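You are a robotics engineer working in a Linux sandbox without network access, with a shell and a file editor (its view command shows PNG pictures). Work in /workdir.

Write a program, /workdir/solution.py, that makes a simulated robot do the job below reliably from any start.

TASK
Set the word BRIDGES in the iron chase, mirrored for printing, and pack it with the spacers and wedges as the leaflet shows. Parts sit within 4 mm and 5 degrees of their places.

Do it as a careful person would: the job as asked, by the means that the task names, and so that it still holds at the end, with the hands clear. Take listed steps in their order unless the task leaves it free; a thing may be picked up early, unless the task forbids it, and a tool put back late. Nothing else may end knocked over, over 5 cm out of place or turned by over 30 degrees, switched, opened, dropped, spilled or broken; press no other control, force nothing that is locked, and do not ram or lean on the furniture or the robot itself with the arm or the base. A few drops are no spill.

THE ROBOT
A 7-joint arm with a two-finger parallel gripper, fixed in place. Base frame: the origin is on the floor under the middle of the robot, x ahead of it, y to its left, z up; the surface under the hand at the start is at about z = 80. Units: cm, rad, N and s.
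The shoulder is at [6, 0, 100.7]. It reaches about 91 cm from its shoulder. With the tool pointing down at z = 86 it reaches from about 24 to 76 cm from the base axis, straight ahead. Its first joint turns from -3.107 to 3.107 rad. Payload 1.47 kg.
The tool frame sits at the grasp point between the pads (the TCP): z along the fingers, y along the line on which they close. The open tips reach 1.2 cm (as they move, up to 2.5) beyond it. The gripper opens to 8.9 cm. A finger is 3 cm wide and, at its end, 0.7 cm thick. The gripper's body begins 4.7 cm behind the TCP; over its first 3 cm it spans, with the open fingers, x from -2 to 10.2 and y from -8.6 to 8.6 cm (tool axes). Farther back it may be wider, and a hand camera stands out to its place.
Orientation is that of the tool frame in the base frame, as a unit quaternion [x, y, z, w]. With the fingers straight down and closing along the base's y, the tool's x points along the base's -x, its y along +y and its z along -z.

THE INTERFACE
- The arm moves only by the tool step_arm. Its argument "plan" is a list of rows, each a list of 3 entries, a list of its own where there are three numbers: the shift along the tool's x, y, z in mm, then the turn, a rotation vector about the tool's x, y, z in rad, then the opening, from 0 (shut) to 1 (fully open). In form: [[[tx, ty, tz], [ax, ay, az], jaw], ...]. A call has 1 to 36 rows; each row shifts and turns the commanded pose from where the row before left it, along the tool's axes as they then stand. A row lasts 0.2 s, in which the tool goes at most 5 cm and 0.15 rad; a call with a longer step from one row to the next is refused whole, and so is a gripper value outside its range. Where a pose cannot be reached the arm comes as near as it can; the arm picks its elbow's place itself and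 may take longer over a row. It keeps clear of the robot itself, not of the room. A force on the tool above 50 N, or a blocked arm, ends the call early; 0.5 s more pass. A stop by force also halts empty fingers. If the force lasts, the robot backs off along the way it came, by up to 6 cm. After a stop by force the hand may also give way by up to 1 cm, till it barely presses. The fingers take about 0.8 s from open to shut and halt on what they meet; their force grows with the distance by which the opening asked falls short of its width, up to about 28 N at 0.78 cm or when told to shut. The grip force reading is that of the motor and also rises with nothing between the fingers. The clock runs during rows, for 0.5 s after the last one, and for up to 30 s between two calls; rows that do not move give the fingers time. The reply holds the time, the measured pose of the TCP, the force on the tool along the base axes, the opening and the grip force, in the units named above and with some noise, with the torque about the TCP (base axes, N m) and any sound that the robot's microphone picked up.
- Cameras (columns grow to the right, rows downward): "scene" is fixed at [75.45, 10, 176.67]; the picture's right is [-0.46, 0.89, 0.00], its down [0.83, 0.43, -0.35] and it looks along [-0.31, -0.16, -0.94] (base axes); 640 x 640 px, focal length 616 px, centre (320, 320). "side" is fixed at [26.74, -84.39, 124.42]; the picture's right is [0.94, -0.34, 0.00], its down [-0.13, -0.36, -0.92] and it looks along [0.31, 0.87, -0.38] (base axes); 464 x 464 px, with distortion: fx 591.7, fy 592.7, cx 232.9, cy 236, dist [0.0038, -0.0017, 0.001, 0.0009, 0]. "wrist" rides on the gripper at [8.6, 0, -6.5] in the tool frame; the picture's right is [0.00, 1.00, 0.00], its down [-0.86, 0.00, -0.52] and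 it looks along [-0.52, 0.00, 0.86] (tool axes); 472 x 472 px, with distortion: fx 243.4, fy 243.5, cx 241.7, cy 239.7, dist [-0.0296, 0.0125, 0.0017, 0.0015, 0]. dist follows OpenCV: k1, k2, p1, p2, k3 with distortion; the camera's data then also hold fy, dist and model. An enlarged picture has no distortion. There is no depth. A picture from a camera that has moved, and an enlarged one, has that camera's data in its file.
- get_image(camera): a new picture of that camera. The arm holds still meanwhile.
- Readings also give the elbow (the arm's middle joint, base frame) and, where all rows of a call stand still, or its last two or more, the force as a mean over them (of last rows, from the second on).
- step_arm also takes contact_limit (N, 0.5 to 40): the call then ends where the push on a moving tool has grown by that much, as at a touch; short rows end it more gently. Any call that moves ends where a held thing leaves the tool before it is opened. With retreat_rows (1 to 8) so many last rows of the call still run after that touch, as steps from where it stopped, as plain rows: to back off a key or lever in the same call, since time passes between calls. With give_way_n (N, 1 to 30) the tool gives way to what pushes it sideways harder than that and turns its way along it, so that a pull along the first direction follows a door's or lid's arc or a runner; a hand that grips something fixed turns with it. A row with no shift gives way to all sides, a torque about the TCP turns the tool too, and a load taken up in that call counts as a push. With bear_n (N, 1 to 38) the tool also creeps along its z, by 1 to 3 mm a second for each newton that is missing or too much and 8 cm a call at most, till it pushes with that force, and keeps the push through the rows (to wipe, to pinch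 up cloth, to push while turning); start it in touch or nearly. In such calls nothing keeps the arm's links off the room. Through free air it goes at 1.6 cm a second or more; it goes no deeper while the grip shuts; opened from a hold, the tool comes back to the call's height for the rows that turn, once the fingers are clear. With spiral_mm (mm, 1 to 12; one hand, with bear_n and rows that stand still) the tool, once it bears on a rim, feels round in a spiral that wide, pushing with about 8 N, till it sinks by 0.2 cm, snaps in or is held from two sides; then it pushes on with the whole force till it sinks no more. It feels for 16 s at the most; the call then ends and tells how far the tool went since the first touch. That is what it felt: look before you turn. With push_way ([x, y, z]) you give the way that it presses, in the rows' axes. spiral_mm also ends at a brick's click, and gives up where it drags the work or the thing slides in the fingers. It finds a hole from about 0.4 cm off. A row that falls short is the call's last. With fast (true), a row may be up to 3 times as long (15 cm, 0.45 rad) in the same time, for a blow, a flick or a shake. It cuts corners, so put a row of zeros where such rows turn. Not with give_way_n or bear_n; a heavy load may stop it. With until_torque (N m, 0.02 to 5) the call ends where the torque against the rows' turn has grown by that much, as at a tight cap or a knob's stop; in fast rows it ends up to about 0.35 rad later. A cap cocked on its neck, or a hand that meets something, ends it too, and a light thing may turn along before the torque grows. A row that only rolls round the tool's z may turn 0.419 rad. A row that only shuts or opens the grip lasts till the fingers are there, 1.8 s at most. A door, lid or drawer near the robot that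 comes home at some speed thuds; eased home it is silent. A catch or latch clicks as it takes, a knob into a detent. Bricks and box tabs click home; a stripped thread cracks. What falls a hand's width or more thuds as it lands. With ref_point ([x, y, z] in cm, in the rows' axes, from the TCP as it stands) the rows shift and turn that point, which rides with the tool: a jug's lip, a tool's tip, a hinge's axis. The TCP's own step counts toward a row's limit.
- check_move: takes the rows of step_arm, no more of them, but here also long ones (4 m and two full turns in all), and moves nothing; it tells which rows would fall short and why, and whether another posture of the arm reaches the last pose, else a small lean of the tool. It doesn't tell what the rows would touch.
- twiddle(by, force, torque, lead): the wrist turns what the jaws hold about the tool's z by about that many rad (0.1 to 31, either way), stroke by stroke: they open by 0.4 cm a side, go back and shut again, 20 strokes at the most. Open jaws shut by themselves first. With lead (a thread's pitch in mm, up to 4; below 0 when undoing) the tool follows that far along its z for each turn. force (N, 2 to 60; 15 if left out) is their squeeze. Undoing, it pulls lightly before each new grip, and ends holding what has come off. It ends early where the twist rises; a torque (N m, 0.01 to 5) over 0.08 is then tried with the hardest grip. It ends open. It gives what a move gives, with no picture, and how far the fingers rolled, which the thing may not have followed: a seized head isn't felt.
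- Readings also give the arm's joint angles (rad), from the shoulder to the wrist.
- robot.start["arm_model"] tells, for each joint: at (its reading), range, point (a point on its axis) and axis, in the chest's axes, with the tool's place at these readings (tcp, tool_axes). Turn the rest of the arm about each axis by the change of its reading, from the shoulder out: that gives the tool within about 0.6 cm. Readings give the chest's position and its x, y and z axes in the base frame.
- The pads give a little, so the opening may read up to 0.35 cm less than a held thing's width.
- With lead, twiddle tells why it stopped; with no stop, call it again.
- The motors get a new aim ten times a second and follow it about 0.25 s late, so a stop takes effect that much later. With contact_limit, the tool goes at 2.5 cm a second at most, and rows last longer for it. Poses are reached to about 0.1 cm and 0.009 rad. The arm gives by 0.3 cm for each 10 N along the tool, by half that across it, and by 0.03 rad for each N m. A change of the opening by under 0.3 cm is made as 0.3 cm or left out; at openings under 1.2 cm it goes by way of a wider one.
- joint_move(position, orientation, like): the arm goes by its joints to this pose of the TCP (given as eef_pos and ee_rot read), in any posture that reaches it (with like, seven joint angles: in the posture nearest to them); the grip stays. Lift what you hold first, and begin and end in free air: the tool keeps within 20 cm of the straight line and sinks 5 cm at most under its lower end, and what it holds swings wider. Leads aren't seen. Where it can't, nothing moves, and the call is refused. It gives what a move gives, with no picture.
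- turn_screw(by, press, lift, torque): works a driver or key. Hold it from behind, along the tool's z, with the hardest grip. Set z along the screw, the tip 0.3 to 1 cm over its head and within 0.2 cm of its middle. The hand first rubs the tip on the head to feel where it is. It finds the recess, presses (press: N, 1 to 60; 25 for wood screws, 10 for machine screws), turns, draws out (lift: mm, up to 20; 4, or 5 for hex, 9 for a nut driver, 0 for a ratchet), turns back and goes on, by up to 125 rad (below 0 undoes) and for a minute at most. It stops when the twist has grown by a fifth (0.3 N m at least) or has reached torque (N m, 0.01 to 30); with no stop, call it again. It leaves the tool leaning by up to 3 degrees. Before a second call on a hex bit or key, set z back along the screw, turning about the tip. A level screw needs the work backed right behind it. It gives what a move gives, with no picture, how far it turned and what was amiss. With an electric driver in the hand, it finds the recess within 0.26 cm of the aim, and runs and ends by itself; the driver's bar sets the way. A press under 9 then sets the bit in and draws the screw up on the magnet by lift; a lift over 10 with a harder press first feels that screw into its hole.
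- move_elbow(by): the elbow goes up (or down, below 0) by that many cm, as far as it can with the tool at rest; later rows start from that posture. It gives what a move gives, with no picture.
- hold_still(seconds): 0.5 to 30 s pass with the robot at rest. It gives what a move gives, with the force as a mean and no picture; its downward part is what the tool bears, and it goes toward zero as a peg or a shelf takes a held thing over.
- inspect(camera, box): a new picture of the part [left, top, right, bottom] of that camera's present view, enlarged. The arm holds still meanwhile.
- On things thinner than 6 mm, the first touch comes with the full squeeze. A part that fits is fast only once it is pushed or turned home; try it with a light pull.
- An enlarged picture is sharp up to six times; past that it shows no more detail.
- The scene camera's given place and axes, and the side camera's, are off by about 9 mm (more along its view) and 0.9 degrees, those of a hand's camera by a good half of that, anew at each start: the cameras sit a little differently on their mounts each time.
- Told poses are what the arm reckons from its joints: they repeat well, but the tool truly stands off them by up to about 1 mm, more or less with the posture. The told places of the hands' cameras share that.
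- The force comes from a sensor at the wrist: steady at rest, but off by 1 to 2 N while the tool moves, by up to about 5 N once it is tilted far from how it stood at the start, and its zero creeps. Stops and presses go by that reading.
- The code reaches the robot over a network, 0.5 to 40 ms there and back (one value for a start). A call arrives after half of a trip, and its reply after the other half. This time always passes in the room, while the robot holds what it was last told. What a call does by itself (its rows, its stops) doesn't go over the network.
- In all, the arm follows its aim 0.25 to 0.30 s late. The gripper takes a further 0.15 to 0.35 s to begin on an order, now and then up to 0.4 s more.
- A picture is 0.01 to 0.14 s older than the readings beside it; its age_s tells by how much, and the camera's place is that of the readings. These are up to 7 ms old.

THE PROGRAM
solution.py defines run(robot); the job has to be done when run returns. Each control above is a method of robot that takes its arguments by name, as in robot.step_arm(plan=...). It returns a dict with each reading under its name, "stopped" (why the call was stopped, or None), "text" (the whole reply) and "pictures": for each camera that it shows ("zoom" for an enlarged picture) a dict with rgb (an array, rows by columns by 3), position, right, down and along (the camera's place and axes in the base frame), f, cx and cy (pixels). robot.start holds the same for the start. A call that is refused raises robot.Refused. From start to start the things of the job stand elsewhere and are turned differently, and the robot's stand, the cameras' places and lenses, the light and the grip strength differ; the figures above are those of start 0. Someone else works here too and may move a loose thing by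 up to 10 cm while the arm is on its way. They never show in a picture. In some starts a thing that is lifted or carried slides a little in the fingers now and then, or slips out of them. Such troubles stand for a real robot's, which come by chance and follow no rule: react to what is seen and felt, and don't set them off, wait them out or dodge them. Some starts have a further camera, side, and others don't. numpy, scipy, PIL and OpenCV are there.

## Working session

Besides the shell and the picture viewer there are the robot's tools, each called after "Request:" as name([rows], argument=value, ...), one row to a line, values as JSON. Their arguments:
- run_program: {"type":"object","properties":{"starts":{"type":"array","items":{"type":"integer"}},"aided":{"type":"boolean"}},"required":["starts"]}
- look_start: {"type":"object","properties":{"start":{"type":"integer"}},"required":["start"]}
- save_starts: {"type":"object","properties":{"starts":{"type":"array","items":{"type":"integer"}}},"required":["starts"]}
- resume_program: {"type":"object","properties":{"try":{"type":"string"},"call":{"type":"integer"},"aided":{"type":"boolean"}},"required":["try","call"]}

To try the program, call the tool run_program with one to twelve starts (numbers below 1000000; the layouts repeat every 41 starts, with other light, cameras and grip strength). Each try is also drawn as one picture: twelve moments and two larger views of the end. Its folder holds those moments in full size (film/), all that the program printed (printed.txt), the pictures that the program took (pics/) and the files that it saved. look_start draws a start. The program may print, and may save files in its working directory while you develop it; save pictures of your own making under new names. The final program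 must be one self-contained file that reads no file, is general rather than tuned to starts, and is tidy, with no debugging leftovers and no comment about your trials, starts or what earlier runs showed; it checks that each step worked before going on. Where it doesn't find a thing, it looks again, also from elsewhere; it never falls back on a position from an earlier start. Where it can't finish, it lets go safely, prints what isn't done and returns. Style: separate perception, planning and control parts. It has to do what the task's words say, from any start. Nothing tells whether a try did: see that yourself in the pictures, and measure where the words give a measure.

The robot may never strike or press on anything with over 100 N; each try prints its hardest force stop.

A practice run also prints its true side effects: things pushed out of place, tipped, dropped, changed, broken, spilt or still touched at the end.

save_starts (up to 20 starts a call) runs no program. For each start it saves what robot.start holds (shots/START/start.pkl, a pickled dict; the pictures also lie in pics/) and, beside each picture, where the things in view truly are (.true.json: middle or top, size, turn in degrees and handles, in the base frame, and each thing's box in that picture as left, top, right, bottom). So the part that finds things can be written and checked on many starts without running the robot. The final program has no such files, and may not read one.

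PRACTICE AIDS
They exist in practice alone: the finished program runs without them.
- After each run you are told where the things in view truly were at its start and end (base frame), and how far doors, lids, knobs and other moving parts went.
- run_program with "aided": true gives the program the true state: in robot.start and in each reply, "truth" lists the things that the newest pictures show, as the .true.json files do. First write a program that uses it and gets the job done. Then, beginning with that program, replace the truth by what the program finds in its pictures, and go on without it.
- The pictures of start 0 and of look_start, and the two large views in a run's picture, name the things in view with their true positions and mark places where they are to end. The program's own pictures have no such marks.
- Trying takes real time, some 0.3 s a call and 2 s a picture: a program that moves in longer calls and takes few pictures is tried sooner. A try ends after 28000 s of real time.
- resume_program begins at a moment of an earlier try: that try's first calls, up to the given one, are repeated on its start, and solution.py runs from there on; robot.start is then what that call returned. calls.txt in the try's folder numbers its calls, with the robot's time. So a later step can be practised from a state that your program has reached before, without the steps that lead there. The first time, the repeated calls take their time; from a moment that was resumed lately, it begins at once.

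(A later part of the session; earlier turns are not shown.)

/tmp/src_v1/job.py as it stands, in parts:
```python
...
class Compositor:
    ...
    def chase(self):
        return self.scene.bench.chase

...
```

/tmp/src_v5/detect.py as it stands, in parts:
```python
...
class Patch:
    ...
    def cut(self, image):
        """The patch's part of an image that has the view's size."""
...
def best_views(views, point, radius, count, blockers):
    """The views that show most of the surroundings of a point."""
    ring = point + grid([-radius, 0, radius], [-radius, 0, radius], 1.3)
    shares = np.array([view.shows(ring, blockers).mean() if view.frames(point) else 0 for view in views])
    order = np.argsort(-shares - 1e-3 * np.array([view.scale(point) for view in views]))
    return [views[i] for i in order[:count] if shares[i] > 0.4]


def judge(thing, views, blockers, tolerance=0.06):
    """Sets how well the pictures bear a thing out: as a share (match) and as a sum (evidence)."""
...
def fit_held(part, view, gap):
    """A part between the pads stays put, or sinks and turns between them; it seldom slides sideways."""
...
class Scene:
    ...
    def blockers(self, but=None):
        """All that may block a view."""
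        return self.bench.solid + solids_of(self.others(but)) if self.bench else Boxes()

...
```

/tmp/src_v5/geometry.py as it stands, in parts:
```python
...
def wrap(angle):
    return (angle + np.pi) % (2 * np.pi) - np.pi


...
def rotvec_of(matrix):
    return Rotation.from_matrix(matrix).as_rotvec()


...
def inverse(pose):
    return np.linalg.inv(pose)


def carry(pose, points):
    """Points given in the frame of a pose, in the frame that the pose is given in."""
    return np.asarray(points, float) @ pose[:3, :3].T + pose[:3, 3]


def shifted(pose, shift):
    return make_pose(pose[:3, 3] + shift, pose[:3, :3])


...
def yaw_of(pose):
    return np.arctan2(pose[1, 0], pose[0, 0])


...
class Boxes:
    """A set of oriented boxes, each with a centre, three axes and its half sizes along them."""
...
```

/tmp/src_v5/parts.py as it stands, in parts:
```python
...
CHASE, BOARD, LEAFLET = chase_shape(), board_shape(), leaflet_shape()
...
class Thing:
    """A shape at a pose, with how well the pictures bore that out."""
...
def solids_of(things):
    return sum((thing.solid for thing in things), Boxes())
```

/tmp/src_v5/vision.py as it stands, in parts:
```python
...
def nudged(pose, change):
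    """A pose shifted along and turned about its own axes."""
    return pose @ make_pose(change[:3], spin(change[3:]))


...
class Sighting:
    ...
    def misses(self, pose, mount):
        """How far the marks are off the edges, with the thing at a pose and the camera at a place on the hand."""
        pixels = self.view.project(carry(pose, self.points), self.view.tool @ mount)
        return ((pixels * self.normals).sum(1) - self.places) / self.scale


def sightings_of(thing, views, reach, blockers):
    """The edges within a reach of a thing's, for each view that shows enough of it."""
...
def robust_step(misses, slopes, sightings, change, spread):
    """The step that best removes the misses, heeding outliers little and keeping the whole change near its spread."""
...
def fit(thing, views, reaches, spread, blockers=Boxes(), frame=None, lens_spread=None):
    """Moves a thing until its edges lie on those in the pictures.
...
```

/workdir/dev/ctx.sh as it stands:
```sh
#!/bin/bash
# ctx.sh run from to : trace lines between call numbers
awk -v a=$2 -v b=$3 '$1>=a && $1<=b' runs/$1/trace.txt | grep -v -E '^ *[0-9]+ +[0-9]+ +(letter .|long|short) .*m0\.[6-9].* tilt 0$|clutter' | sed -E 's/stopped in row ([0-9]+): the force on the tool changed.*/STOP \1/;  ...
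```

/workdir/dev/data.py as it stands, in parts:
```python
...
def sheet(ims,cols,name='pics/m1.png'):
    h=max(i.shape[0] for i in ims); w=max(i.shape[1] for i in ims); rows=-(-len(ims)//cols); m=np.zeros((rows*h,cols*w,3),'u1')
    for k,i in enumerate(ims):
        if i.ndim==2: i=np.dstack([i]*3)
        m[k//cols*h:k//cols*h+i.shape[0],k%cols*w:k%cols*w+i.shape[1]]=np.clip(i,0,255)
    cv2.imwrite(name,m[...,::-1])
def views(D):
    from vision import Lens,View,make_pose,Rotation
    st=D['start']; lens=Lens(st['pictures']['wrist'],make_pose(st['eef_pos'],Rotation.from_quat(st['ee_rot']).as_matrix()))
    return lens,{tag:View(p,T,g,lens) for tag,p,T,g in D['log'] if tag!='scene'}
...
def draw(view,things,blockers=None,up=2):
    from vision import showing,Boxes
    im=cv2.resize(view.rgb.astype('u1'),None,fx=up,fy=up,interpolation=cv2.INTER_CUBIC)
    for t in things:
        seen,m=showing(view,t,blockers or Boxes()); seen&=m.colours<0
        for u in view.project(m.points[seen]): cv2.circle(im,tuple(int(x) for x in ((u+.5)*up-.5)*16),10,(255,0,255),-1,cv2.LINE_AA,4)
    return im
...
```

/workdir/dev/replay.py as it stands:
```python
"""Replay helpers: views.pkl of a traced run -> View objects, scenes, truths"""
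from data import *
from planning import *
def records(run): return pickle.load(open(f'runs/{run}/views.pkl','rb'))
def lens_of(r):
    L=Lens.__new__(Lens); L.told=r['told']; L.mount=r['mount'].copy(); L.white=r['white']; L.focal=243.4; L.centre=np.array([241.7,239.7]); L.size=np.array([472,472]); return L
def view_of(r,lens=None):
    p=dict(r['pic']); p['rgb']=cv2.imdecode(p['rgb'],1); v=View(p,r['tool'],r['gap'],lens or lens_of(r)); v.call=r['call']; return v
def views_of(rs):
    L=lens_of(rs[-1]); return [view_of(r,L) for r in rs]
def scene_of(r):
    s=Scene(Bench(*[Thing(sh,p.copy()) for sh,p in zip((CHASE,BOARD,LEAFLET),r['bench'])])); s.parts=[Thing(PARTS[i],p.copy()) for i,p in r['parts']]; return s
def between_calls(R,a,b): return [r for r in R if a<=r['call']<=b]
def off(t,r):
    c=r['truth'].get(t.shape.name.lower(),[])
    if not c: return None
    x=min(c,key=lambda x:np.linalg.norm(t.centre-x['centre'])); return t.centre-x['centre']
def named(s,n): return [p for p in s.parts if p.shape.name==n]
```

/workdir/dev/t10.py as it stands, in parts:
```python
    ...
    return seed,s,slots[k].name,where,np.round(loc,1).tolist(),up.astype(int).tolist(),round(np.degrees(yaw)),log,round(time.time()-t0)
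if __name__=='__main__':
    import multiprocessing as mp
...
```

```bash
cd /workdir; dev/ctx.sh 022_start22 100 215; grep -h "held" runs/022_start22/trace.txt | cut -c1-170
```

```text
 101 88 long wedge [52.47 0.75 83.6 ] yaw -90 tilt 0 m0.56/11 true-off [-0.03 -0.15 0.2 ] yaw -90.0 tilt 0
 101 88 long spacer [ 60.84 -17.89 82.63] yaw 90 tilt 2 m0.55/9 true-off [-0.06 -0.09 0.33] yaw -90.0 tilt 0
 101 88 short spacer [ 53.79 -23.87 82.52] yaw 164 tilt 1 m0.57/7 true-off [-0.01 -0.17 0.22] yaw -16.0 tilt 0
 101 88 letter G [54.59 22.86 82.81] yaw -86 tilt 0 m0.59/17 true-off [-0.01 -0.04 0.11] yaw -87.0 tilt 0
 101 88 letter D [50.06 37.42 82.81] yaw 33 tilt 1 m0.56/15 true-off [-0.04 -0.08 0.11] yaw 33.0 tilt 0
 101 88 letter B [50.34 29.31 82.81] yaw -117 tilt 1 m0.55/14 true-off [-0.06 -0.09 0.11] yaw -117.0 tilt 0
 101 88 letter E [66.31 30.12 82.87] yaw -82 tilt 2 m0.55/13 true-off [0.01 0.02 0.17] yaw -82.0 tilt 0
 101 88 letter I [59. 23.94 82.79] yaw -162 tilt 0 m0.52/10 true-off [-0. 0.04 0.09] yaw -162.0 tilt 0
 101 88 short wedge [52.44 13.3 83.53] yaw 89 tilt 1 m0.47/5 true-off [-0.06 -0.1 0.13] yaw -90.0 tilt 0
 101 88 long spacer [ 65.51 -17.89 83.24] yaw 90 tilt 3 m0.45/6 true-off [-0.09 -0.09 0.94] yaw -90.0 tilt 0
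 101 88 letter R [73.97 31.07 81.16] yaw -127 tilt 1 m0.50/11 true-off [ 0.07 0.07 -0.04] yaw -127.0 tilt 0
 101 88 letter S [ 54.99 -18.11 82.93] yaw -141 tilt 5 m0.44/9 true-off [ 0.09 -0.11 0.23] yaw -142.0 tilt 0
 101 88 advance far spacer long spacer
 101 88 examine long spacer
 107 123 long spacer [ 65.65 -18.02 82.34] yaw 90 tilt 0 m0.78/16 true-off [ 0.05 -0.22 0.04] yaw -90.0 tilt 0 2 views
 107 123 pick long spacer
 113 134 > 13r lim 4 at [65.71, -18.06, 84.94] F [0.2, 0.2, 0.3] gap 2.48 
 115 137 gap 1.28 open 2.5 stance [ 65.68 -18.03 87.94 1.58 0. -0. ] q [-1.1 1.3 1.6 1.4 -1.3 1.7 -1.3]
 115 137 set_in far spacer
 118 140 held [ 0.04 -0. -0.52] [-0. 1.2 0. ] long spacer [64.07 6.45 86.71] yaw -90 tilt 4 m0.51/4 true-off [ 0.07 -0.25 0.51] yaw -90.0 tilt 3
 118 140 chase True [ 0.13 -0.09] -0.3 m0.78
 118 140 SETBACK the far spacer has slid in the fingers
 118 140 recover
 119 142 put_down
 120 142 held [ 0.01 0. -0. ] [-0. -0.1 0. ] long spacer [64.03 6.46 89.74] yaw -90 tilt 4 m0.52/4 true-off [ 0.03 -0.24 0.54] yaw -90.0 tilt 3
 123 147 > 9r lim 4 at [44.53, 13.68, 83.55] F [-0.3, 0.1, 2.3] gap 1.28 
 124 149 > 21r lim 2 at [44.49, 13.62, 83.38] F [0.0, -0.2, 0.6] gap 1.28 STOP 5
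 126 151 > 18r lim 2 at [44.5, 13.65, 83.38] F [0.1, 0.1, 0.4] gap 1.28 STOP 4
 128 153 > 18r lim 2 at [44.55, 13.69, 83.41] F [0.2, -0.3, 1.2] gap 1.28 STOP 3
 134 164 joint_move [-0. -0.4 0. 1.9 0. 1.7 -0. ]
 134 164 advance far spacer long spacer
 134 164 examine long spacer
 140 170 long spacer [44.35 13.69 80.88] yaw -88 tilt 0 m0.65/16 true-off [-0.05 -0.11 0.08] yaw -89.0 tilt 0 2 views
 140 170 pick long spacer
 146 180 > 13r lim 4 at [44.4, 13.69, 83.47] F [0.2, 0.4, 0.0] gap 2.48 
 148 183 gap 1.28 open 2.5 stance [44.4 13.69 86.49 1.6 0. 0. ] q [ 0.2 -0.1 0.2 2.4 0. 0.8 -1.3]
 148 183 set_in far spacer
 151 187 held [ 0.03 0. -0.42] [0. 1.1 0. ] long spacer [64.06 6.31 86.75] yaw -90 tilt 4 m0.46/3 true-off [-0.04 -0.09 0.55] yaw -90.0 tilt 3
 151 187 chase True [-0.08 0.16] 0.3 m0.90
 151 187 SETBACK the far spacer has slid in the fingers
 151 187 recover
 152 188 put_down
 153 188 held [ 0.01 0. -0.01] [-0. 0. 0.] long spacer [64.08 6.33 89.81] yaw -90 tilt 4 m0.48/3 true-off [-0.02 -0.07 0.51] yaw -90.0 tilt 3
 156 194 > 9r lim 4 at [44.46, 13.79, 83.66] F [0.1, 0.4, 0.4] gap 1.28 
 157 195 > 19r lim 2 at [44.49, 13.79, 83.66] F [0.2, 0.0, 0.5] gap 1.28 STOP 2
 159 197 > 19r lim 2 at [44.5, 13.83, 83.64] F [0.0, 0.2, 1.0] gap 1.28 STOP 3
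 161 199 > 19r lim 2 at [44.53, 13.72, 83.63] F [-0.1, 0.1, 0.7] gap 1.28 STOP 3
 167 207 joint_move [ 0. -0.4 0. 1.9 -0. 1.7 0. ]
 167 207 advance far spacer long spacer
 167 207 examine long spacer
 173 213 long spacer [44.49 13.69 80.89] yaw -89 tilt 0 m0.67/17 true-off [-0.01 -0.11 0.09] yaw -90.0 tilt 0 2 views
 173 213 pick long spacer
 179 223 > 13r lim 4 at [44.45, 13.69, 83.47] F [0.0, 0.7, -0.1] gap 2.48 
 181 226 gap 1.28 open 2.5 stance [44.46 13.69 86.49 1.59 -0. 0. ] q [ 0.2 -0.1 0.2 2.4 0. 0.8 -1.3]
 181 226 set_in far spacer
 184 229 held [-0. 0. -0.] [-0. 0. 0.] long spacer [64. 6.48 86.25] yaw -89 tilt 3 m0.45/3 true-off [ 0. -0.12 0.05] yaw -89.0 tilt 3
 184 229 chase True [ 0.02 -0.01] 0.0 m0.86
 186 233 > 10r lim 2.5 at [64.05, 6.38, 86.32] F [0.1, 0.3, -0.1] gap 1.28 
 187 236 > 15r lim 1.3 at [64.02, 5.67, 86.3] F [0.4, 1.2, 0.1] gap 1.28 STOP 15
 189 239 > 7r lim 3 at [64.0, 5.81, 85.82] F [-0.2, 1.4, -0.1] gap 1.28 
 190 240 > 4r lim 2 at [64.0, 5.9, 85.8] F [-0.2, 0.1, 0.0] gap 1.28 
 191 243 > 17r lim 2 at [64.03, 5.9, 85.37] F [0.1, 0.4, 0.7] gap 1.28 STOP 11
 194 246 snug long spacer far spacer
 198 251 > 9r lim 3 at [61.56, 5.85, 84.74] F [0.2, -0.1, 0.0] gap 0.0 
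 199 253 > 9r lim 3.2 at [63.35, 5.9, 84.81] F [0.0, 0.6, 0.0] gap 0.0 
 200 256 > 16r lim 1.2 at [63.8, 5.87, 84.8] F [-0.1, 0.3, 0.2] gap 0.0 STOP 9
 201 257 check_forme
 207 262 chase True [-0.07 -0.05] 0.1 m0.84
 207 262 FORME far spacer -0.07,0.02
 207 262 advance letter B letter B
 207 262 examine letter B
 213 268 letter B [50.37 29.52 82.77] yaw -117 tilt 0 m0.77/25 true-off [-0.03 0.12 0.07] yaw -117.0 tilt 0 2 views
 213 268 pick letter B
 118   140   held [ 0.04 -0.   -0.52] [-0.   1.2  0. ] long spacer [64.07  6.45 86.71] yaw -90 tilt 4 m0.51/4 true-off [ 0.07 -0.25  0.51] yaw -90.0 tilt 3
 120   142   held [ 0.01  0.   -0.  ] [-0.  -0.1  0. ] long spacer [64.03  6.46 89.74] yaw -90 tilt 4 m0.52/4 true-off [ 0.03 -0.24  0.54] yaw -90.0 tilt 3
 151   187   held [ 0.03  0.   -0.42] [0.  1.1 0. ] long spacer [64.06  6.31 86.75] yaw -90 tilt 4 m0.46/3 true-off [-0.04 -0.09  0.55] yaw -90.0 tilt 3
 153   188   held [ 0.01  0.   -0.01] [-0.  0.  0.] long spacer [64.08  6.33 89.81] yaw -90 tilt 4 m0.48/3 true-off [-0.02 -0.07  0.51] yaw -90.0 tilt 3
 184   229   held [-0.  0. -0.] [-0.  0.  0.] long spacer [64.    6.48 86.25] yaw -89 tilt 3 m0.45/3 true-off [ 0.   -0.12  0.05] yaw -89.0 tilt 3
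 224   286   held [ 0.01 -0.    0.05] [-0.  0.  0.] letter B [61.97 -2.17 85.99] yaw -89 tilt 0 m0.42/7 true-off [0.07 0.03 0.09] yaw -90.0 tilt 0
 260   337    held [ 0.   -0.    0.02] [-0.  0.  0.] letter R [73.93 31.14 84.28] yaw -127 tilt 0 m0.51/8 true-off [-0.07  0.04  0.18] yaw -127.0 tilt 0
 287   382   held [0.01 0.   0.34] [0.  2.5 0. ] letter R [61.92  0.58 85.78] yaw -89 tilt 3 m0.45/8 true-off [0.02 0.08 0.18] yaw -89.0 tilt 4
 325   434   held [-0.   -0.   -0.01] [-0.  0. -0.] letter I [61.88  2.56 86.04] yaw -89 tilt 0 m0.49/7 true-off [-0.02  0.06  0.14] yaw -90.0 tilt 0
 364   490   held [ 0.05 -0.    0.22] [-0.   8.5  0. ] letter D [61.83  4.56 85.89] yaw -89 tilt 8 m0.38/7 true-off [ 0.03 -0.04  0.19] yaw -89.0 tilt 2
 366   491   held [ 0. -0.  0.] [-0.   0.1  0. ] letter D [61.87  4.53 88.88] yaw -89 tilt 9 m0.37/6 true-off [-0.03  0.03  0.18] yaw -89.0 tilt 2
 397   535   held [ 0.02 -0.    0.13] [ 0.  -0.3 -0. ] letter D [61.86  4.7  85.97] yaw -90 tilt 0 m0.35/5 true-off [ 0.06 -0.    0.27] yaw -90.0 tilt 0
 439   588   held [-0.    0.   -0.04] [-0. -0.  0.] letter G [61.9   7.37 86.14] yaw -90 tilt 0 m0.36/5 true-off [-0.   -0.03  0.14] yaw -90.0 tilt 0
 512   673   held [-0.   -0.   -0.02] [-0. -0.  0.] letter E [61.94  9.99 86.13] yaw -89 tilt 0 m0.36/4 true-off [0.04 0.09 0.23] yaw -89.0 tilt 0
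 549   726   held [-0.    0.   -0.02] [-0. -0.  0.] letter S [61.86 12.35 86.23] yaw -89 tilt 0 m0.34/3 true-off [0.06 0.05 0.13] yaw -90.0 tilt 0
 586   778   held [-0.02 -0.    0.14] [-0.  -1.2  0. ] short spacer [61.83 14.2  85.66] yaw 0 tilt 1 m0.61/5 true-off [0.03 0.1  0.16] yaw 0.0 tilt 1
 591   787   > 18r lim 2 at [62.05, 14.57, 86.06] F [0.3, 0.0, 1.6] gap 0.0 stopped in row 5: the held thing left the tool; the commanded pose is now the measured one
 592   788   > 1r lim None at [62.04, 14.56, 86.07] F [0.8, 0.3, -0.1] gap 0.0 stopped in row 1: the held thing left the tool; the commanded pose is now the measured one
 662   886   held [ 0.01 -0.   -0.01] [ 0.   0.1 -0. ] long spacer [59.18  6.4  86.37] yaw -89 tilt 3 m0.62/5 true-off [-0.02  0.1   0.07] yaw -89.0 tilt 3
 700   934   held [-0.06  0.    0.09] [ 0.  -3.3  0. ] long wedge [58.94  5.84 86.85] yaw -89 tilt 3 m0.65/7 true-off [ 0.04 -0.06 -0.05] yaw -90.0 tilt 1
 736   982   > 4r lim None at [52.47, 13.49, 89.75] F [0.8, 0.2, -0.2] gap 0.0 stopped in row 4: the held thing left the tool; the commanded pose is now the measured one
 788  1032   held [ 0.   -0.    0.01] [ 0. -0. -0.] short wedge [63.06 15.17 87.3 ] yaw 1 tilt 11 m0.60/5 true-off [ 0.06 -0.03  0.1 ] yaw 0.0 tilt 12
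```

```bash
cd /workdir; grep -E "FORME|advance|SETBACK|set_aside|chase " runs/022_start21/trace.txt | awk '$1>=200' | sed -E 's/ +/ /g' | cut -c1-230 | head -90
```

```text
 200 259 chase True [0.02 0. ] 0.3 m0.71
 221 287 chase True [-0.01 -0. ] -0.2 m0.81
 221 287 FORME far spacer -0.01,0.02 | B -0.02,0.03 m0.60 | R -0.03,0.03
 221 287 advance letter I letter I
 238 310 chase True [0.05 0.08] 0.2 m0.67
 259 338 chase True [-0.05 -0.09] -0.2 m0.82
 259 338 FORME far spacer 0.00,0.02 | B -0.03,0.02 m0.59 | R -0.02,0.02 | I -0.04,0.03
 259 338 advance letter D letter D
 276 366 chase True [ 0.04 -0. ] 0.1 m0.67
 297 395 chase True [-0.04 0. ] -0.1 m0.84
 297 395 FORME far spacer -0.00,0.02 | B -0.00,0.02 m0.59 | R 0.00,0.03 m0.64 | I 0.04,0.04 | D -0.03,0.03
 297 395 advance letter G letter G
 314 421 chase True [ 0.03 -0.07] -0.2 m0.65
 335 449 chase True [-0.02 0.08] 0.2 m0.83
 335 449 FORME far spacer -0.01,0.02 | B -0.00,0.02 m0.59 | R 0.00,0.02 | I 0.04,0.02 m0.62 | D 0.08,-0.00 | G 0.04,0.04
 335 449 advance letter E letter E
 341 456 set_aside letter E letter E
 357 481 advance letter E letter E
 374 503 chase True [0.02 0. ] 0.1 m0.73
 395 531 chase True [-0.01 0.01] -0.1 m0.82
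 395 531 FORME far spacer 0.01,0.01 | B -0.01,0.01 m0.59 | R -0.01,0.01 m0.62 | I 0.04,0.01 m0.63 | D 0.07,-0.01 | G 0.09,0.02 | E 0.04,0.02
 395 531 advance letter S letter S
 412 557 chase True [ 0.04 -0.02] 0.0 m0.78
 432 586 chase True [-0.05 -0.01] -0.1 m0.83
 432 586 FORME far spacer 0.00,0.01 | B -0.02,0.01 m0.58 | R -0.01,0.01 m0.64 | I 0.03,0.02 m0.64 | D 0.06,-0.01 | G 0.08,0.02 | E 0.08,0.02 | S 0.06,0.03
 432 586 advance short spacer short spacer
 446 607 SETBACK the fingers did not close on the short spacer as they should
 474 627 advance short spacer short spacer
 491 650 chase True [-0.04 0.04] -0.3 m0.75
 511 679 chase True [0.03 0.02] 0.4 m0.82
 511 679 FORME far spacer -0.04,-0.00 | B -0.03,0.01 | R -0.02,0.01 | I 0.02,0.02 m0.63 | D 0.05,-0.02 | G 0.07,0.01 m0.62 | E 0.07,-0.00 m0.63 | S 0.11,-0.00 | short spacer 0.14,0.10
 514 687 advance near spacer long spacer
 531 709 chase True [ 0.03 -0.08] -0.1 m0.83
 552 739 chase True [-0. 0.05] -0.0 m0.81
 552 739 FORME far spacer 0.02,-0.00 | B -0.01,0.02 m0.57 | R -0.02,0.01 m0.64 | I 0.04,0.02 | D 0.07,0.02 | G 0.09,0.02 m0.64 | E 0.09,0.02 | S 0.12,0.02 | short spacer 0.14,0.12 | near spacer -0.04,0.07
 552 739 advance long wedge long wedge
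 569 758 chase True [ 0.03 -0.03] 0.1 m0.72
 587 781 chase True [-0.01 0.01] -0.1 m0.81
 587 781 FORME far spacer 0.01,-0.01 | B 0.01,0.01 m0.57 | R -0.00,0.01 | I 0.05,0.02 | D 0.07,0.01 | G 0.08,0.02 m0.64 | E 0.08,0.02 | S 0.11,0.01 | short spacer 0.13,0.11 | near spacer -0.02,0.04 m0.64 | long wedge -0.01,0.09
 587 781 advance short wedge short wedge
 604 805 chase True [0.09 0.04] 0.4 m0.72
 626 837 chase True [ 0.24 -0.01] -0.4 m0.61
 626 837 FORME far spacer -0.03,-0.37 NOT | B -0.03,-0.35 NOT | R -0.02,-0.35 NOT | I 0.02,-0.35 NOT | D 0.05,-0.35 NOT | G 0.06,-0.34 m0.63 NOT | E 0.07,-0.35 NOT | S 0.11,-0.35 NOT | short spacer 0.07,-0.31,z0.20 [ 1. 7. -0.] NO
 626 837 advance far spacer long spacer
 638 853 set_aside short wedge far spacer
 657 886 advance far spacer long spacer
 669 898 set_aside long wedge far spacer
 685 925 advance far spacer long spacer
 697 937 set_aside long spacer far spacer
 713 959 advance far spacer long spacer
 725 970 set_aside short spacer far spacer
 741 1015 advance far spacer long spacer
 753 1028 set_aside short spacer far spacer
 772 1057 advance far spacer long spacer
 784 1069 set_aside letter E far spacer
 800 1097 advance far spacer long spacer
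 812 1109 set_aside letter G far spacer
 828 1136 advance far spacer long spacer
 849 1159 chase True [ 0.02 -0.04] -0.0 m0.65
 849 1159 FORME far spacer 0.05,-0.34 NOT | B -0.01,-0.35 m0.60 NOT | R 0.00,-0.34 m0.64 NOT | I 0.04,-0.33 m0.62 NOT | D 0.07,-0.34 NOT
 849 1159 advance far spacer long spacer
 870 1180 chase True [-0.01 0. ] -0.0 m0.60
 870 1180 FORME far spacer 0.07,-0.35 NOT | B -0.02,-0.34 m0.58 NOT | R -0.00,-0.34 m0.63 NOT | I 0.04,-0.32 m0.61 NOT | D 0.07,-0.34 NOT
 870 1180 advance far spacer long spacer
 891 1202 chase True [0.02 0. ] 0.0 m0.65
 891 1202 FORME far spacer 0.05,-0.35 NOT | B -0.00,-0.35 m0.60 NOT | R 0.00,-0.35 m0.63 NOT | I 0.04,-0.33 m0.62 NOT | D 0.07,-0.34 NOT
 891 1202 advance far spacer long spacer
 903 1214 set_aside letter D far spacer
 919 1239 advance far spacer long spacer
 931 1250 set_aside letter I far spacer
 950 1285 advance far spacer long spacer
 962 1297 set_aside letter R far spacer
 978 1324 advance far spacer long spacer
 990 1336 set_aside letter B far spacer
1006 1359 advance far spacer long spacer
1012 1365 set_aside long spacer far spacer
```

```bash
cd /workdir; cat > dev/u14.py <<'E'
from replay import *
run=sys.argv[1]; R=records(run)
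rs=[r for r in R if r['bench'] is None]+[r for r in R if r['bench'] is not None][:8]
last=R[30]; L=lens_of(last); V=[view_of(r,L) for r in rs]; s=scene_of(last); ch=s.bench.chase
d=inverse(L.told)@L.mount; print('mount',d[:3,3],np.degrees(rotvec_of(d[:3,:3])),'chase',ch.centre,np.degrees(yaw_of(ch.pose)),last['truth']['chase'][0]['centre'],L.white)
print([round(judge(Thing(CHASE,ch.pose),[v],Boxes(),.1).match,2) for v in V], judge(ch,V,Boxes(),.1).match)
sheet([draw(v,[ch],up=1) for v in V[3:]],4)
E
python3 dev/u14.py 022_start22; for r in 022_start21 022_start24 019_start0; do cp pics/m1.png /tmp/k.png; python3 dev/u14.py $r; cp /tmp/k.png pics/m1.png; done
```

```text
mount [-0.05  0.16  0.09] [ 0.27 -0.61 -0.47] chase [62.3   5.96 82.27] -89.38272749737392 [62.3, 5.9, 82.1] [1.03 0.99 0.99]
[np.float64(0.65), np.float64(0.71), np.float64(0.82), np.float64(0.94), np.float64(0.84), np.float64(0.92), np.float64(0.76), np.float64(0.92), np.float64(0.84), np.float64(0.86), np.float64(0.93)] 0.8502511427591664
mount [-0.07 -0.08  0.29] [-0.13  0.57  0.45] chase [57.34 -4.07 82.16] -89.97546209074389 [57.3, -4.1, 82.1] [1.03 1.03 0.94]
[np.float64(0.82), np.float64(0.84), np.float64(0.84), np.float64(0.87), np.float64(0.84), np.float64(0.86), np.float64(0.93), np.float64(0.87), np.float64(0.87), np.float64(0.85), np.float64(0.85)] 0.8589223018612423
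mount [ 0.21 -0.12 -0.21] [-0.32 -0.08 -0.3 ] chase [62.18  5.99 82.13] -89.94666760059776 [62.3, 5.9, 82.1] [1.03 1.02 0.95]
[np.float64(0.67), np.float64(0.79), np.float64(0.79), np.float64(0.91), np.float64(0.83), np.float64(0.9), np.float64(0.81), np.float64(0.93), np.float64(0.88), np.float64(0.87), np.float64(0.89)] 0.855714980858858
mount [ 0.38 -0.12 -0.39] [ 0.67  0.12 -0.11] chase [57.23 -9.1  82.24] -89.96691124270971 [57.3, -9.1, 82.1] [1.03 1.   0.97]
[np.float64(0.85), np.float64(0.8), np.float64(0.86), np.float64(0.9), np.float64(0.87), np.float64(0.87), np.float64(0.92), np.float64(0.91), np.float64(0.91), np.float64(0.92), np.float64(0.86)] 0.8771798496256404
```

View /workdir/pics/m1.png

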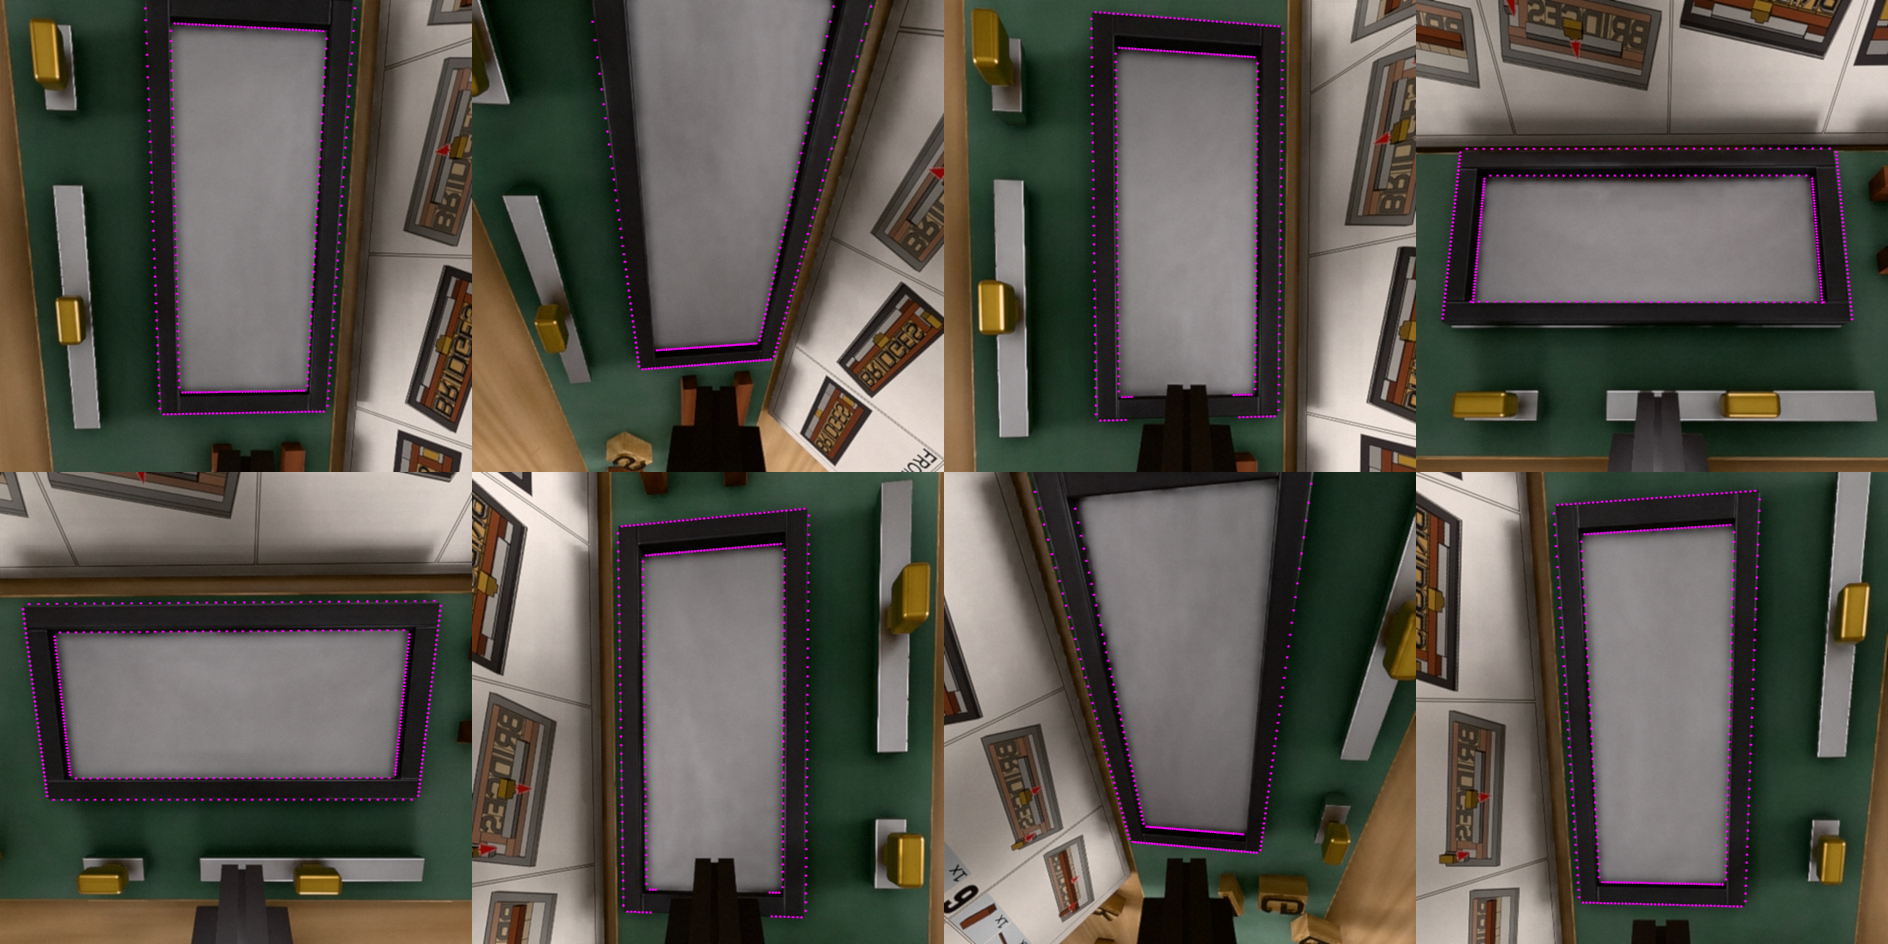

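```bash
cd /workdir; cat > dev/u15.py <<'E'
from replay import *
import glob
def adjust(things, views, reaches, spreads, lens_spread, solid):
    lens=views[0].lens; told=lens.told; starts=[t.pose.copy() for t in things]
    d=inverse(told)@lens.mount
    change=np.zeros((len(things)+1,6)); change[-1]=np.r_[d[:3,3],rotvec_of(d[:3,:3])]
    spread=np.array([*spreads,lens_spread],float); free=np.flatnonzero(spread)
    for reach in reaches:
        rows,ms,al=[],[],[]
        for i,t in enumerate(things):
            S=sightings_of(t,views,reach,solid+solids_of([o for o in things if o is not t]))
            if not S: continue
            def f(c): return np.concatenate([s.misses(nudged(starts[i],c[i]),nudged(told,c[-1])) for s in S])
            m=f(change); J=np.zeros((len(m),change.size))
            for k in free:
                if k//6 in (i,len(things)):
                    c=change.copy(); c.flat[k]+=1e-4; J[:,k]=(f(c)-m)/1e-4
            rows.append(J[:,free]); ms.append(m); al+=S
        change.flat[free]+=robust_step(np.concatenate(ms),np.concatenate(rows),al,change.flat[free],spread.flat[free])
        lens.mount=nudged(told,change[-1])
        for i,t in enumerate(things): t.pose=nudged(starts[i],change[i])
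def held_score(R,L):
    o=[]
    for r in R:
        if r['gap']>1 and r['bench'] is not None and r['radius']==np.inf:
            s=scene_of(r); p=min(s.parts,key=lambda p:np.linalg.norm(p.centre-r['tool'][:3,3]))
            if p.shape.kind=='letter':
                v=view_of(r,L); f=judge(fit(p,[v],[.3,.2,.15,.1,.08],[.3,.3,.3,.03,.03,.03]),[v],Boxes())
                loc=(inverse(v.tool)@f.pose); c=carry(inverse(v.tool),f.centre); tr=off(f,r)
                o.append([f.match,c[1],np.degrees(wrap(2*np.arctan2(loc[1,0],loc[0,0]))/2),*tr])
    return np.median(o,0) if o else None
def report(tag,L,s,R,r):
    d=inverse(L.told)@L.mount; offs=np.array([off(p,r) for p in s.parts if off(p,r) is not None and p.shape.kind=='letter'])
    print(tag,d[:3,3],np.degrees(rotvec_of(d[:3,:3])),'chase',s.bench.chase.centre-r['truth']['chase'][0]['centre']-[0,0,.05],f'{np.degrees(yaw_of(s.bench.chase.pose))+90:.2f}','parts',np.median(offs,0),'held m,y,yaw,off',held_score(R,L),flush=True)
if __name__=='__main__':
  for run in sys.argv[1:]:
    R=records(run); k=next(i for i,r in enumerate(R) if r['parts']); r=R[k]; L=lens_of(r)
    rs=[x for x in R[:k] if x['bench'] is None or x['radius']!=np.inf]; V=[view_of(x,L) for x in rs]; s=scene_of(r)
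    print(run,len(V)); report(' before',L,s,R,r); t=time.process_time()
    adjust([s.bench.chase]+s.parts,V,[.4,.3,.25,.2,.15,.12,.1,.1],[[1,1,.7,0,0,.03]]+[[.5,.5,.5,.05,.05,.05]]*len(s.parts),[.5]*3+[.012]*3,s.bench.board.solid+s.bench.leaflet.solid)
    report(f' {time.process_time()-t:4.0f} s',L,s,R,r)
E
(python3 dev/u15.py 022_start22 022_start21 022_start24 > /tmp/a.txt 2>&1 &  python3 dev/u15.py 019_start0 019_start12 019_start16 > /tmp/b.txt 2>&1; wait); cat /tmp/a.txt /tmp/b.txt
```

```text
022_start22 27
 before [-0.05  0.16  0.09] [ 0.27 -0.61 -0.47] chase [-0.    0.06  0.12] 0.62 parts [-0.   -0.04  0.11] held m,y,yaw,off [ 0.47  0.11 -0.21  0.12  0.03  0.14]
    8 s [0.01 0.19 0.18] [ 0.37 -0.92  0.  ] chase [0.01 0.05 0.07] 0.03 parts [-0.01  0.04  0.03] held m,y,yaw,off [ 0.47  0.08 -0.05  0.08  0.02  0.08]
022_start21 27
 before [-0.07 -0.08  0.29] [-0.13  0.57  0.45] chase [0.04 0.03 0.01] 0.02 parts [ 0.06  0.03 -0.13] held m,y,yaw,off [ 0.61  0.01 -0.09  0.06 -0.07 -0.04]
    8 s [-0.07 -0.1   0.26] [-0.19  0.58  0.43] chase [0.03 0.03 0.03] 0.03 parts [ 0.04  0.03 -0.05] held m,y,yaw,off [ 0.62  0.01 -0.1   0.05 -0.05 -0.02]
022_start24 27
 before [ 0.21 -0.12 -0.21] [-0.32 -0.08 -0.3 ] chase [-0.12  0.09 -0.02] 0.05 parts [-0.11 -0.01  0.02] held m,y,yaw,off [ 0.59  0.03 -0.04 -0.02  0.04 -0.04]
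    7 s [ 0.24 -0.14 -0.18] [-0.35 -0.16 -0.33] chase [-0.11  0.09 -0.03] 0.07 parts [-0.13  0.02  0.01] held m,y,yaw,off [ 0.59  0.05 -0.04  0.    0.04 -0.06]
019_start0 27
 before [ 0.38 -0.12 -0.39] [ 0.67  0.12 -0.11] chase [-0.07 -0.    0.09] 0.03 parts [-0.07 -0.02  0.05] held m,y,yaw,off [ 0.66  0.01 -0.2  -0.03 -0.08  0.06]
    7 s [ 0.37 -0.1  -0.34] [ 0.73  0.12 -0.07] chase [-0.07 -0.    0.06] -0.02 parts [-0.06 -0.02 -0.01] held m,y,yaw,off [ 0.66 -0.   -0.2  -0.04 -0.11  0.03]
019_start12 27
 before [-0.05 -0.13 -0.87] [-0.22  0.11 -0.01] chase [0.04 0.05 0.03] 0.01 parts [ 0.03  0.04 -0.06] held m,y,yaw,off [ 0.68 -0.01 -0.05  0.02  0.   -0.03]
    8 s [-0.05 -0.11 -0.84] [-0.19  0.1  -0.03] chase [0.04 0.05 0.01] 0.02 parts [ 0.03  0.05 -0.08] held m,y,yaw,off [ 0.67 -0.01 -0.08  0.02 -0.01 -0.05]
019_start16 27
 before [ 0.03  0.9  -0.04] [0.07 0.2  0.04] chase [ 0.02  0.02 -0.  ] 0.01 parts [ 0.03  0.02 -0.05] held m,y,yaw,off [ 0.73 -0.01  0.02  0.02 -0.04 -0.  ]
    8 s [ 0.05  0.88 -0.04] [0.03 0.17 0.01] chase [ 0.02  0.02 -0.  ] 0.03 parts [ 0.02  0.03 -0.05] held m,y,yaw,off [ 0.73 -0.   -0.    0.03 -0.03 -0.01]
```

```bash
cd /workdir; cat > dev/u16.py <<'E'
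from u15 import *
run='022_start22'
R=records(run); k=next(i for i,r in enumerate(R) if r['parts']); r=R[k]; L=lens_of(r)
rs=[x for x in R[:k] if x['bench'] is None or x['radius']!=np.inf]; V=[view_of(x,L) for x in rs]; s=scene_of(r)
def ms(): return [round(judge(p,best_views(V[11:],p.centre,3,5,s.blockers(p)),s.blockers(p)).match,2) for p in s.parts]
print(np.array(ms()))
adjust([s.bench.chase]+s.parts,V,[.4,.3,.25,.2,.15,.12,.1,.1],[[1,1,.7,0,0,.03]]+[[.5,.5,.5,.05,.05,.05]]*len(s.parts),[.5]*3+[.012]*3,s.bench.board.solid+s.bench.leaflet.solid)
print(np.array(ms())); print(np.array([off(p,r) for p in s.parts]).T)
ims=[]
for c in (118,151,224,364,439,549):
    r=between_calls(R,c,c)[0]; sc=scene_of(r); p=min(sc.parts,key=lambda p:np.linalg.norm(p.centre-r['tool'][:3,3])); v=view_of(r,L)
    f=fit_held(p,v,r['gap']); print(c,p.shape.name,judge(p,[v],Boxes()).match,f.match,off(f,r))
    ims.append(cut(v,draw(v,[f],up=4),f.centre,10 if c<200 else 4,500,4))
sheet(ims,3)
E
python3 dev/u16.py
```

```text
[0.56 0.54 0.57 0.59 0.55 0.55 0.55 0.52 0.47 0.45 0.49 0.38]
[0.61 0.72 0.63 0.68 0.69 0.68 0.69 0.69 0.55 0.71 0.65 0.67]
[[ 0.02 -0.03 -0.05 -0.   -0.01 -0.01 -0.02 -0.   -0.01 -0.01  0.02 -0.02]
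 [ 0.03 -0.06 -0.06  0.04  0.03  0.05  0.07  0.04  0.04 -0.02  0.07 -0.07]
 [ 0.05  0.16 -0.03  0.01  0.07  0.02  0.03  0.15  0.05  0.15 -0.01  0.03]]
118 long spacer 0.20363738843564985 0.39682276020314794 [ 0.07 -0.25  0.25]
151 long spacer 0.20682363959330163 0.41157658073114406 [-0.04 -0.08  0.29]
224 letter B 0.26797129076508364 0.4387654832640285 [0.07 0.03 0.07]
364 letter D 0.17585774237943896 0.3768412170090079 [ 0.03 -0.04  0.18]
439 letter G 0.37037888442660166 0.35338391944329695 [-0.   -0.03  0.13]
549 letter S 0.36042316337698915 0.3610456475186051 [0.06 0.05 0.12]
```

View /workdir/pics/m1.png

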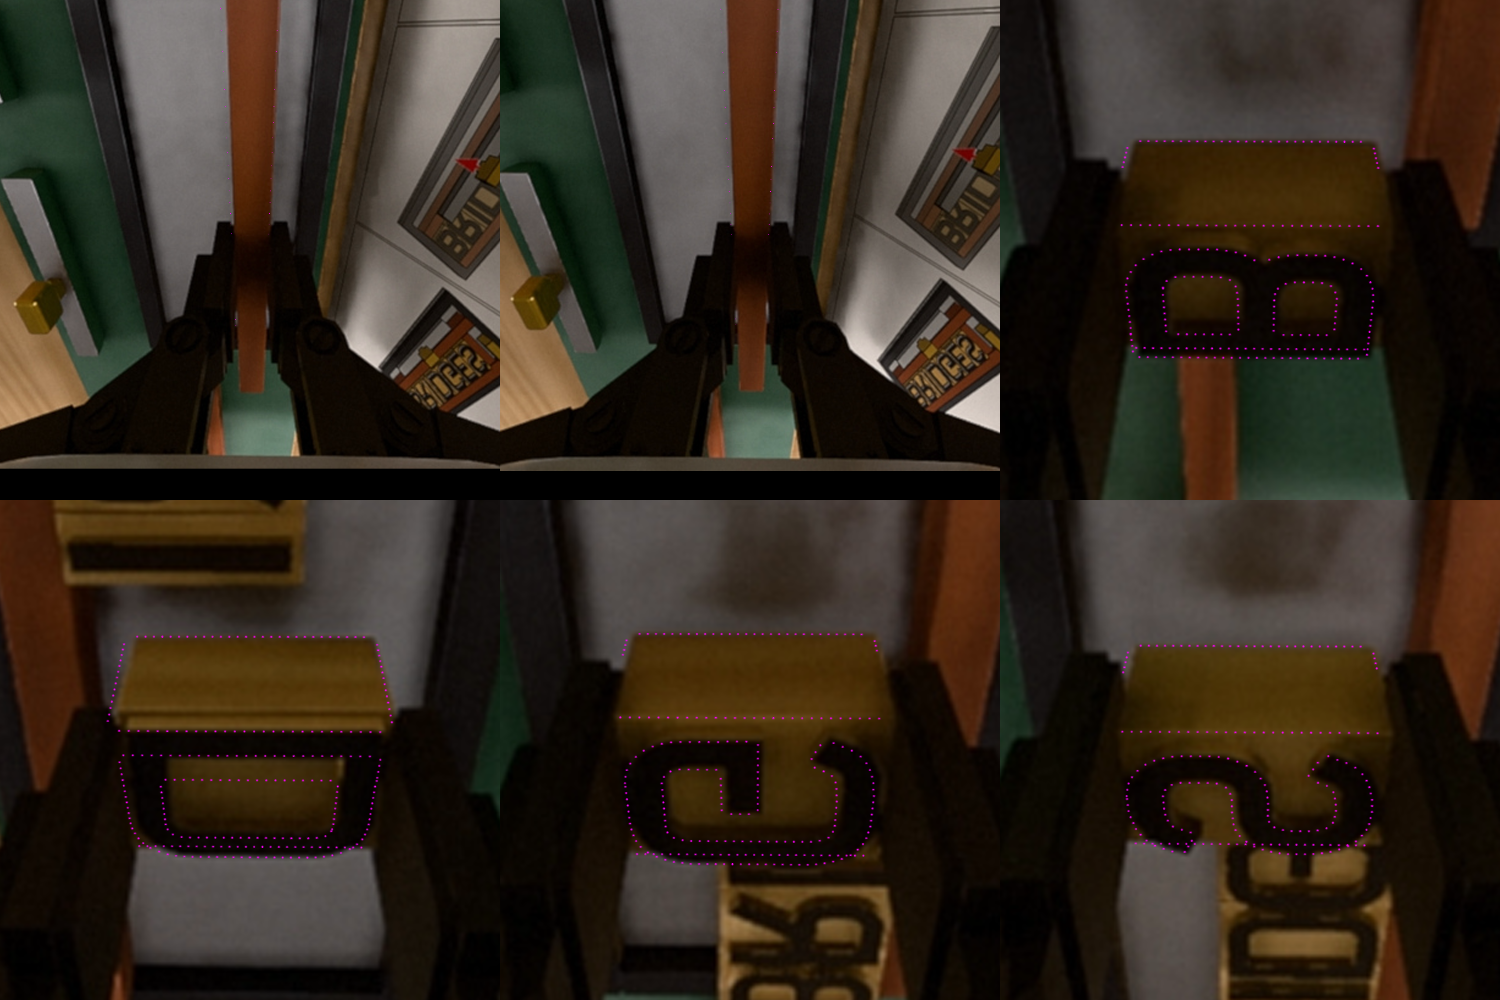

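```bash
cd /workdir; cat > dev/u17.py <<'E'
from replay import *
run='022_start21'; R=records(run)
rs=between_calls(R,620,626); V=views_of(rs); s=scene_of(rs[-1]); ch=s.bench.chase; bl=solids_of(s.parts)
print(len(V),ch.centre,judge(ch,V,bl).match)
out=[]
for reaches in ([.4,.3,.2,.12,.1],[.2,.15,.12,.1]):
  for d in ([0,0,0],[.3,0,0],[-.3,0,0],[0,.3,0],[0,-.3,0]):
    f=judge(fit(Thing(CHASE,shifted(ch.pose,d)),V,reaches,[.3,.3,0,0,0,.03],bl),V,bl); print(reaches[0],d,f.centre,round(np.degrees(yaw_of(f.pose)),2),round(f.match,2)); out.append(f)
sheet([draw(v,[f],bl) for f in (out[0],max(out,key=lambda t:t.match)) for v in V],2)
E
python3 dev/u17.py
```

```text
2 [57.47 -4.05 82.16] 0.43463363534046445
0.4 [0, 0, 0] [57.71 -4.06 82.16] -89.97 0.61
0.4 [0.3, 0, 0] [57.71 -4.06 82.16] -89.96 0.61
0.4 [-0.3, 0, 0] [57.34 -4.07 82.16] -89.96 0.68
0.4 [0, 0.3, 0] [57.71 -4.06 82.16] -89.97 0.61
0.4 [0, -0.3, 0] [57.71 -4.06 82.16] -89.97 0.61
0.2 [0, 0, 0] [57.34 -4.07 82.16] -89.96 0.68
0.2 [0.3, 0, 0] [57.72 -4.06 82.16] -89.93 0.61
0.2 [-0.3, 0, 0] [57.34 -4.07 82.16] -89.96 0.68
0.2 [0, 0.3, 0] [57.34 -3.99 82.16] -89.95 0.56
0.2 [0, -0.3, 0] [57.34 -4.07 82.16] -89.96 0.68
```

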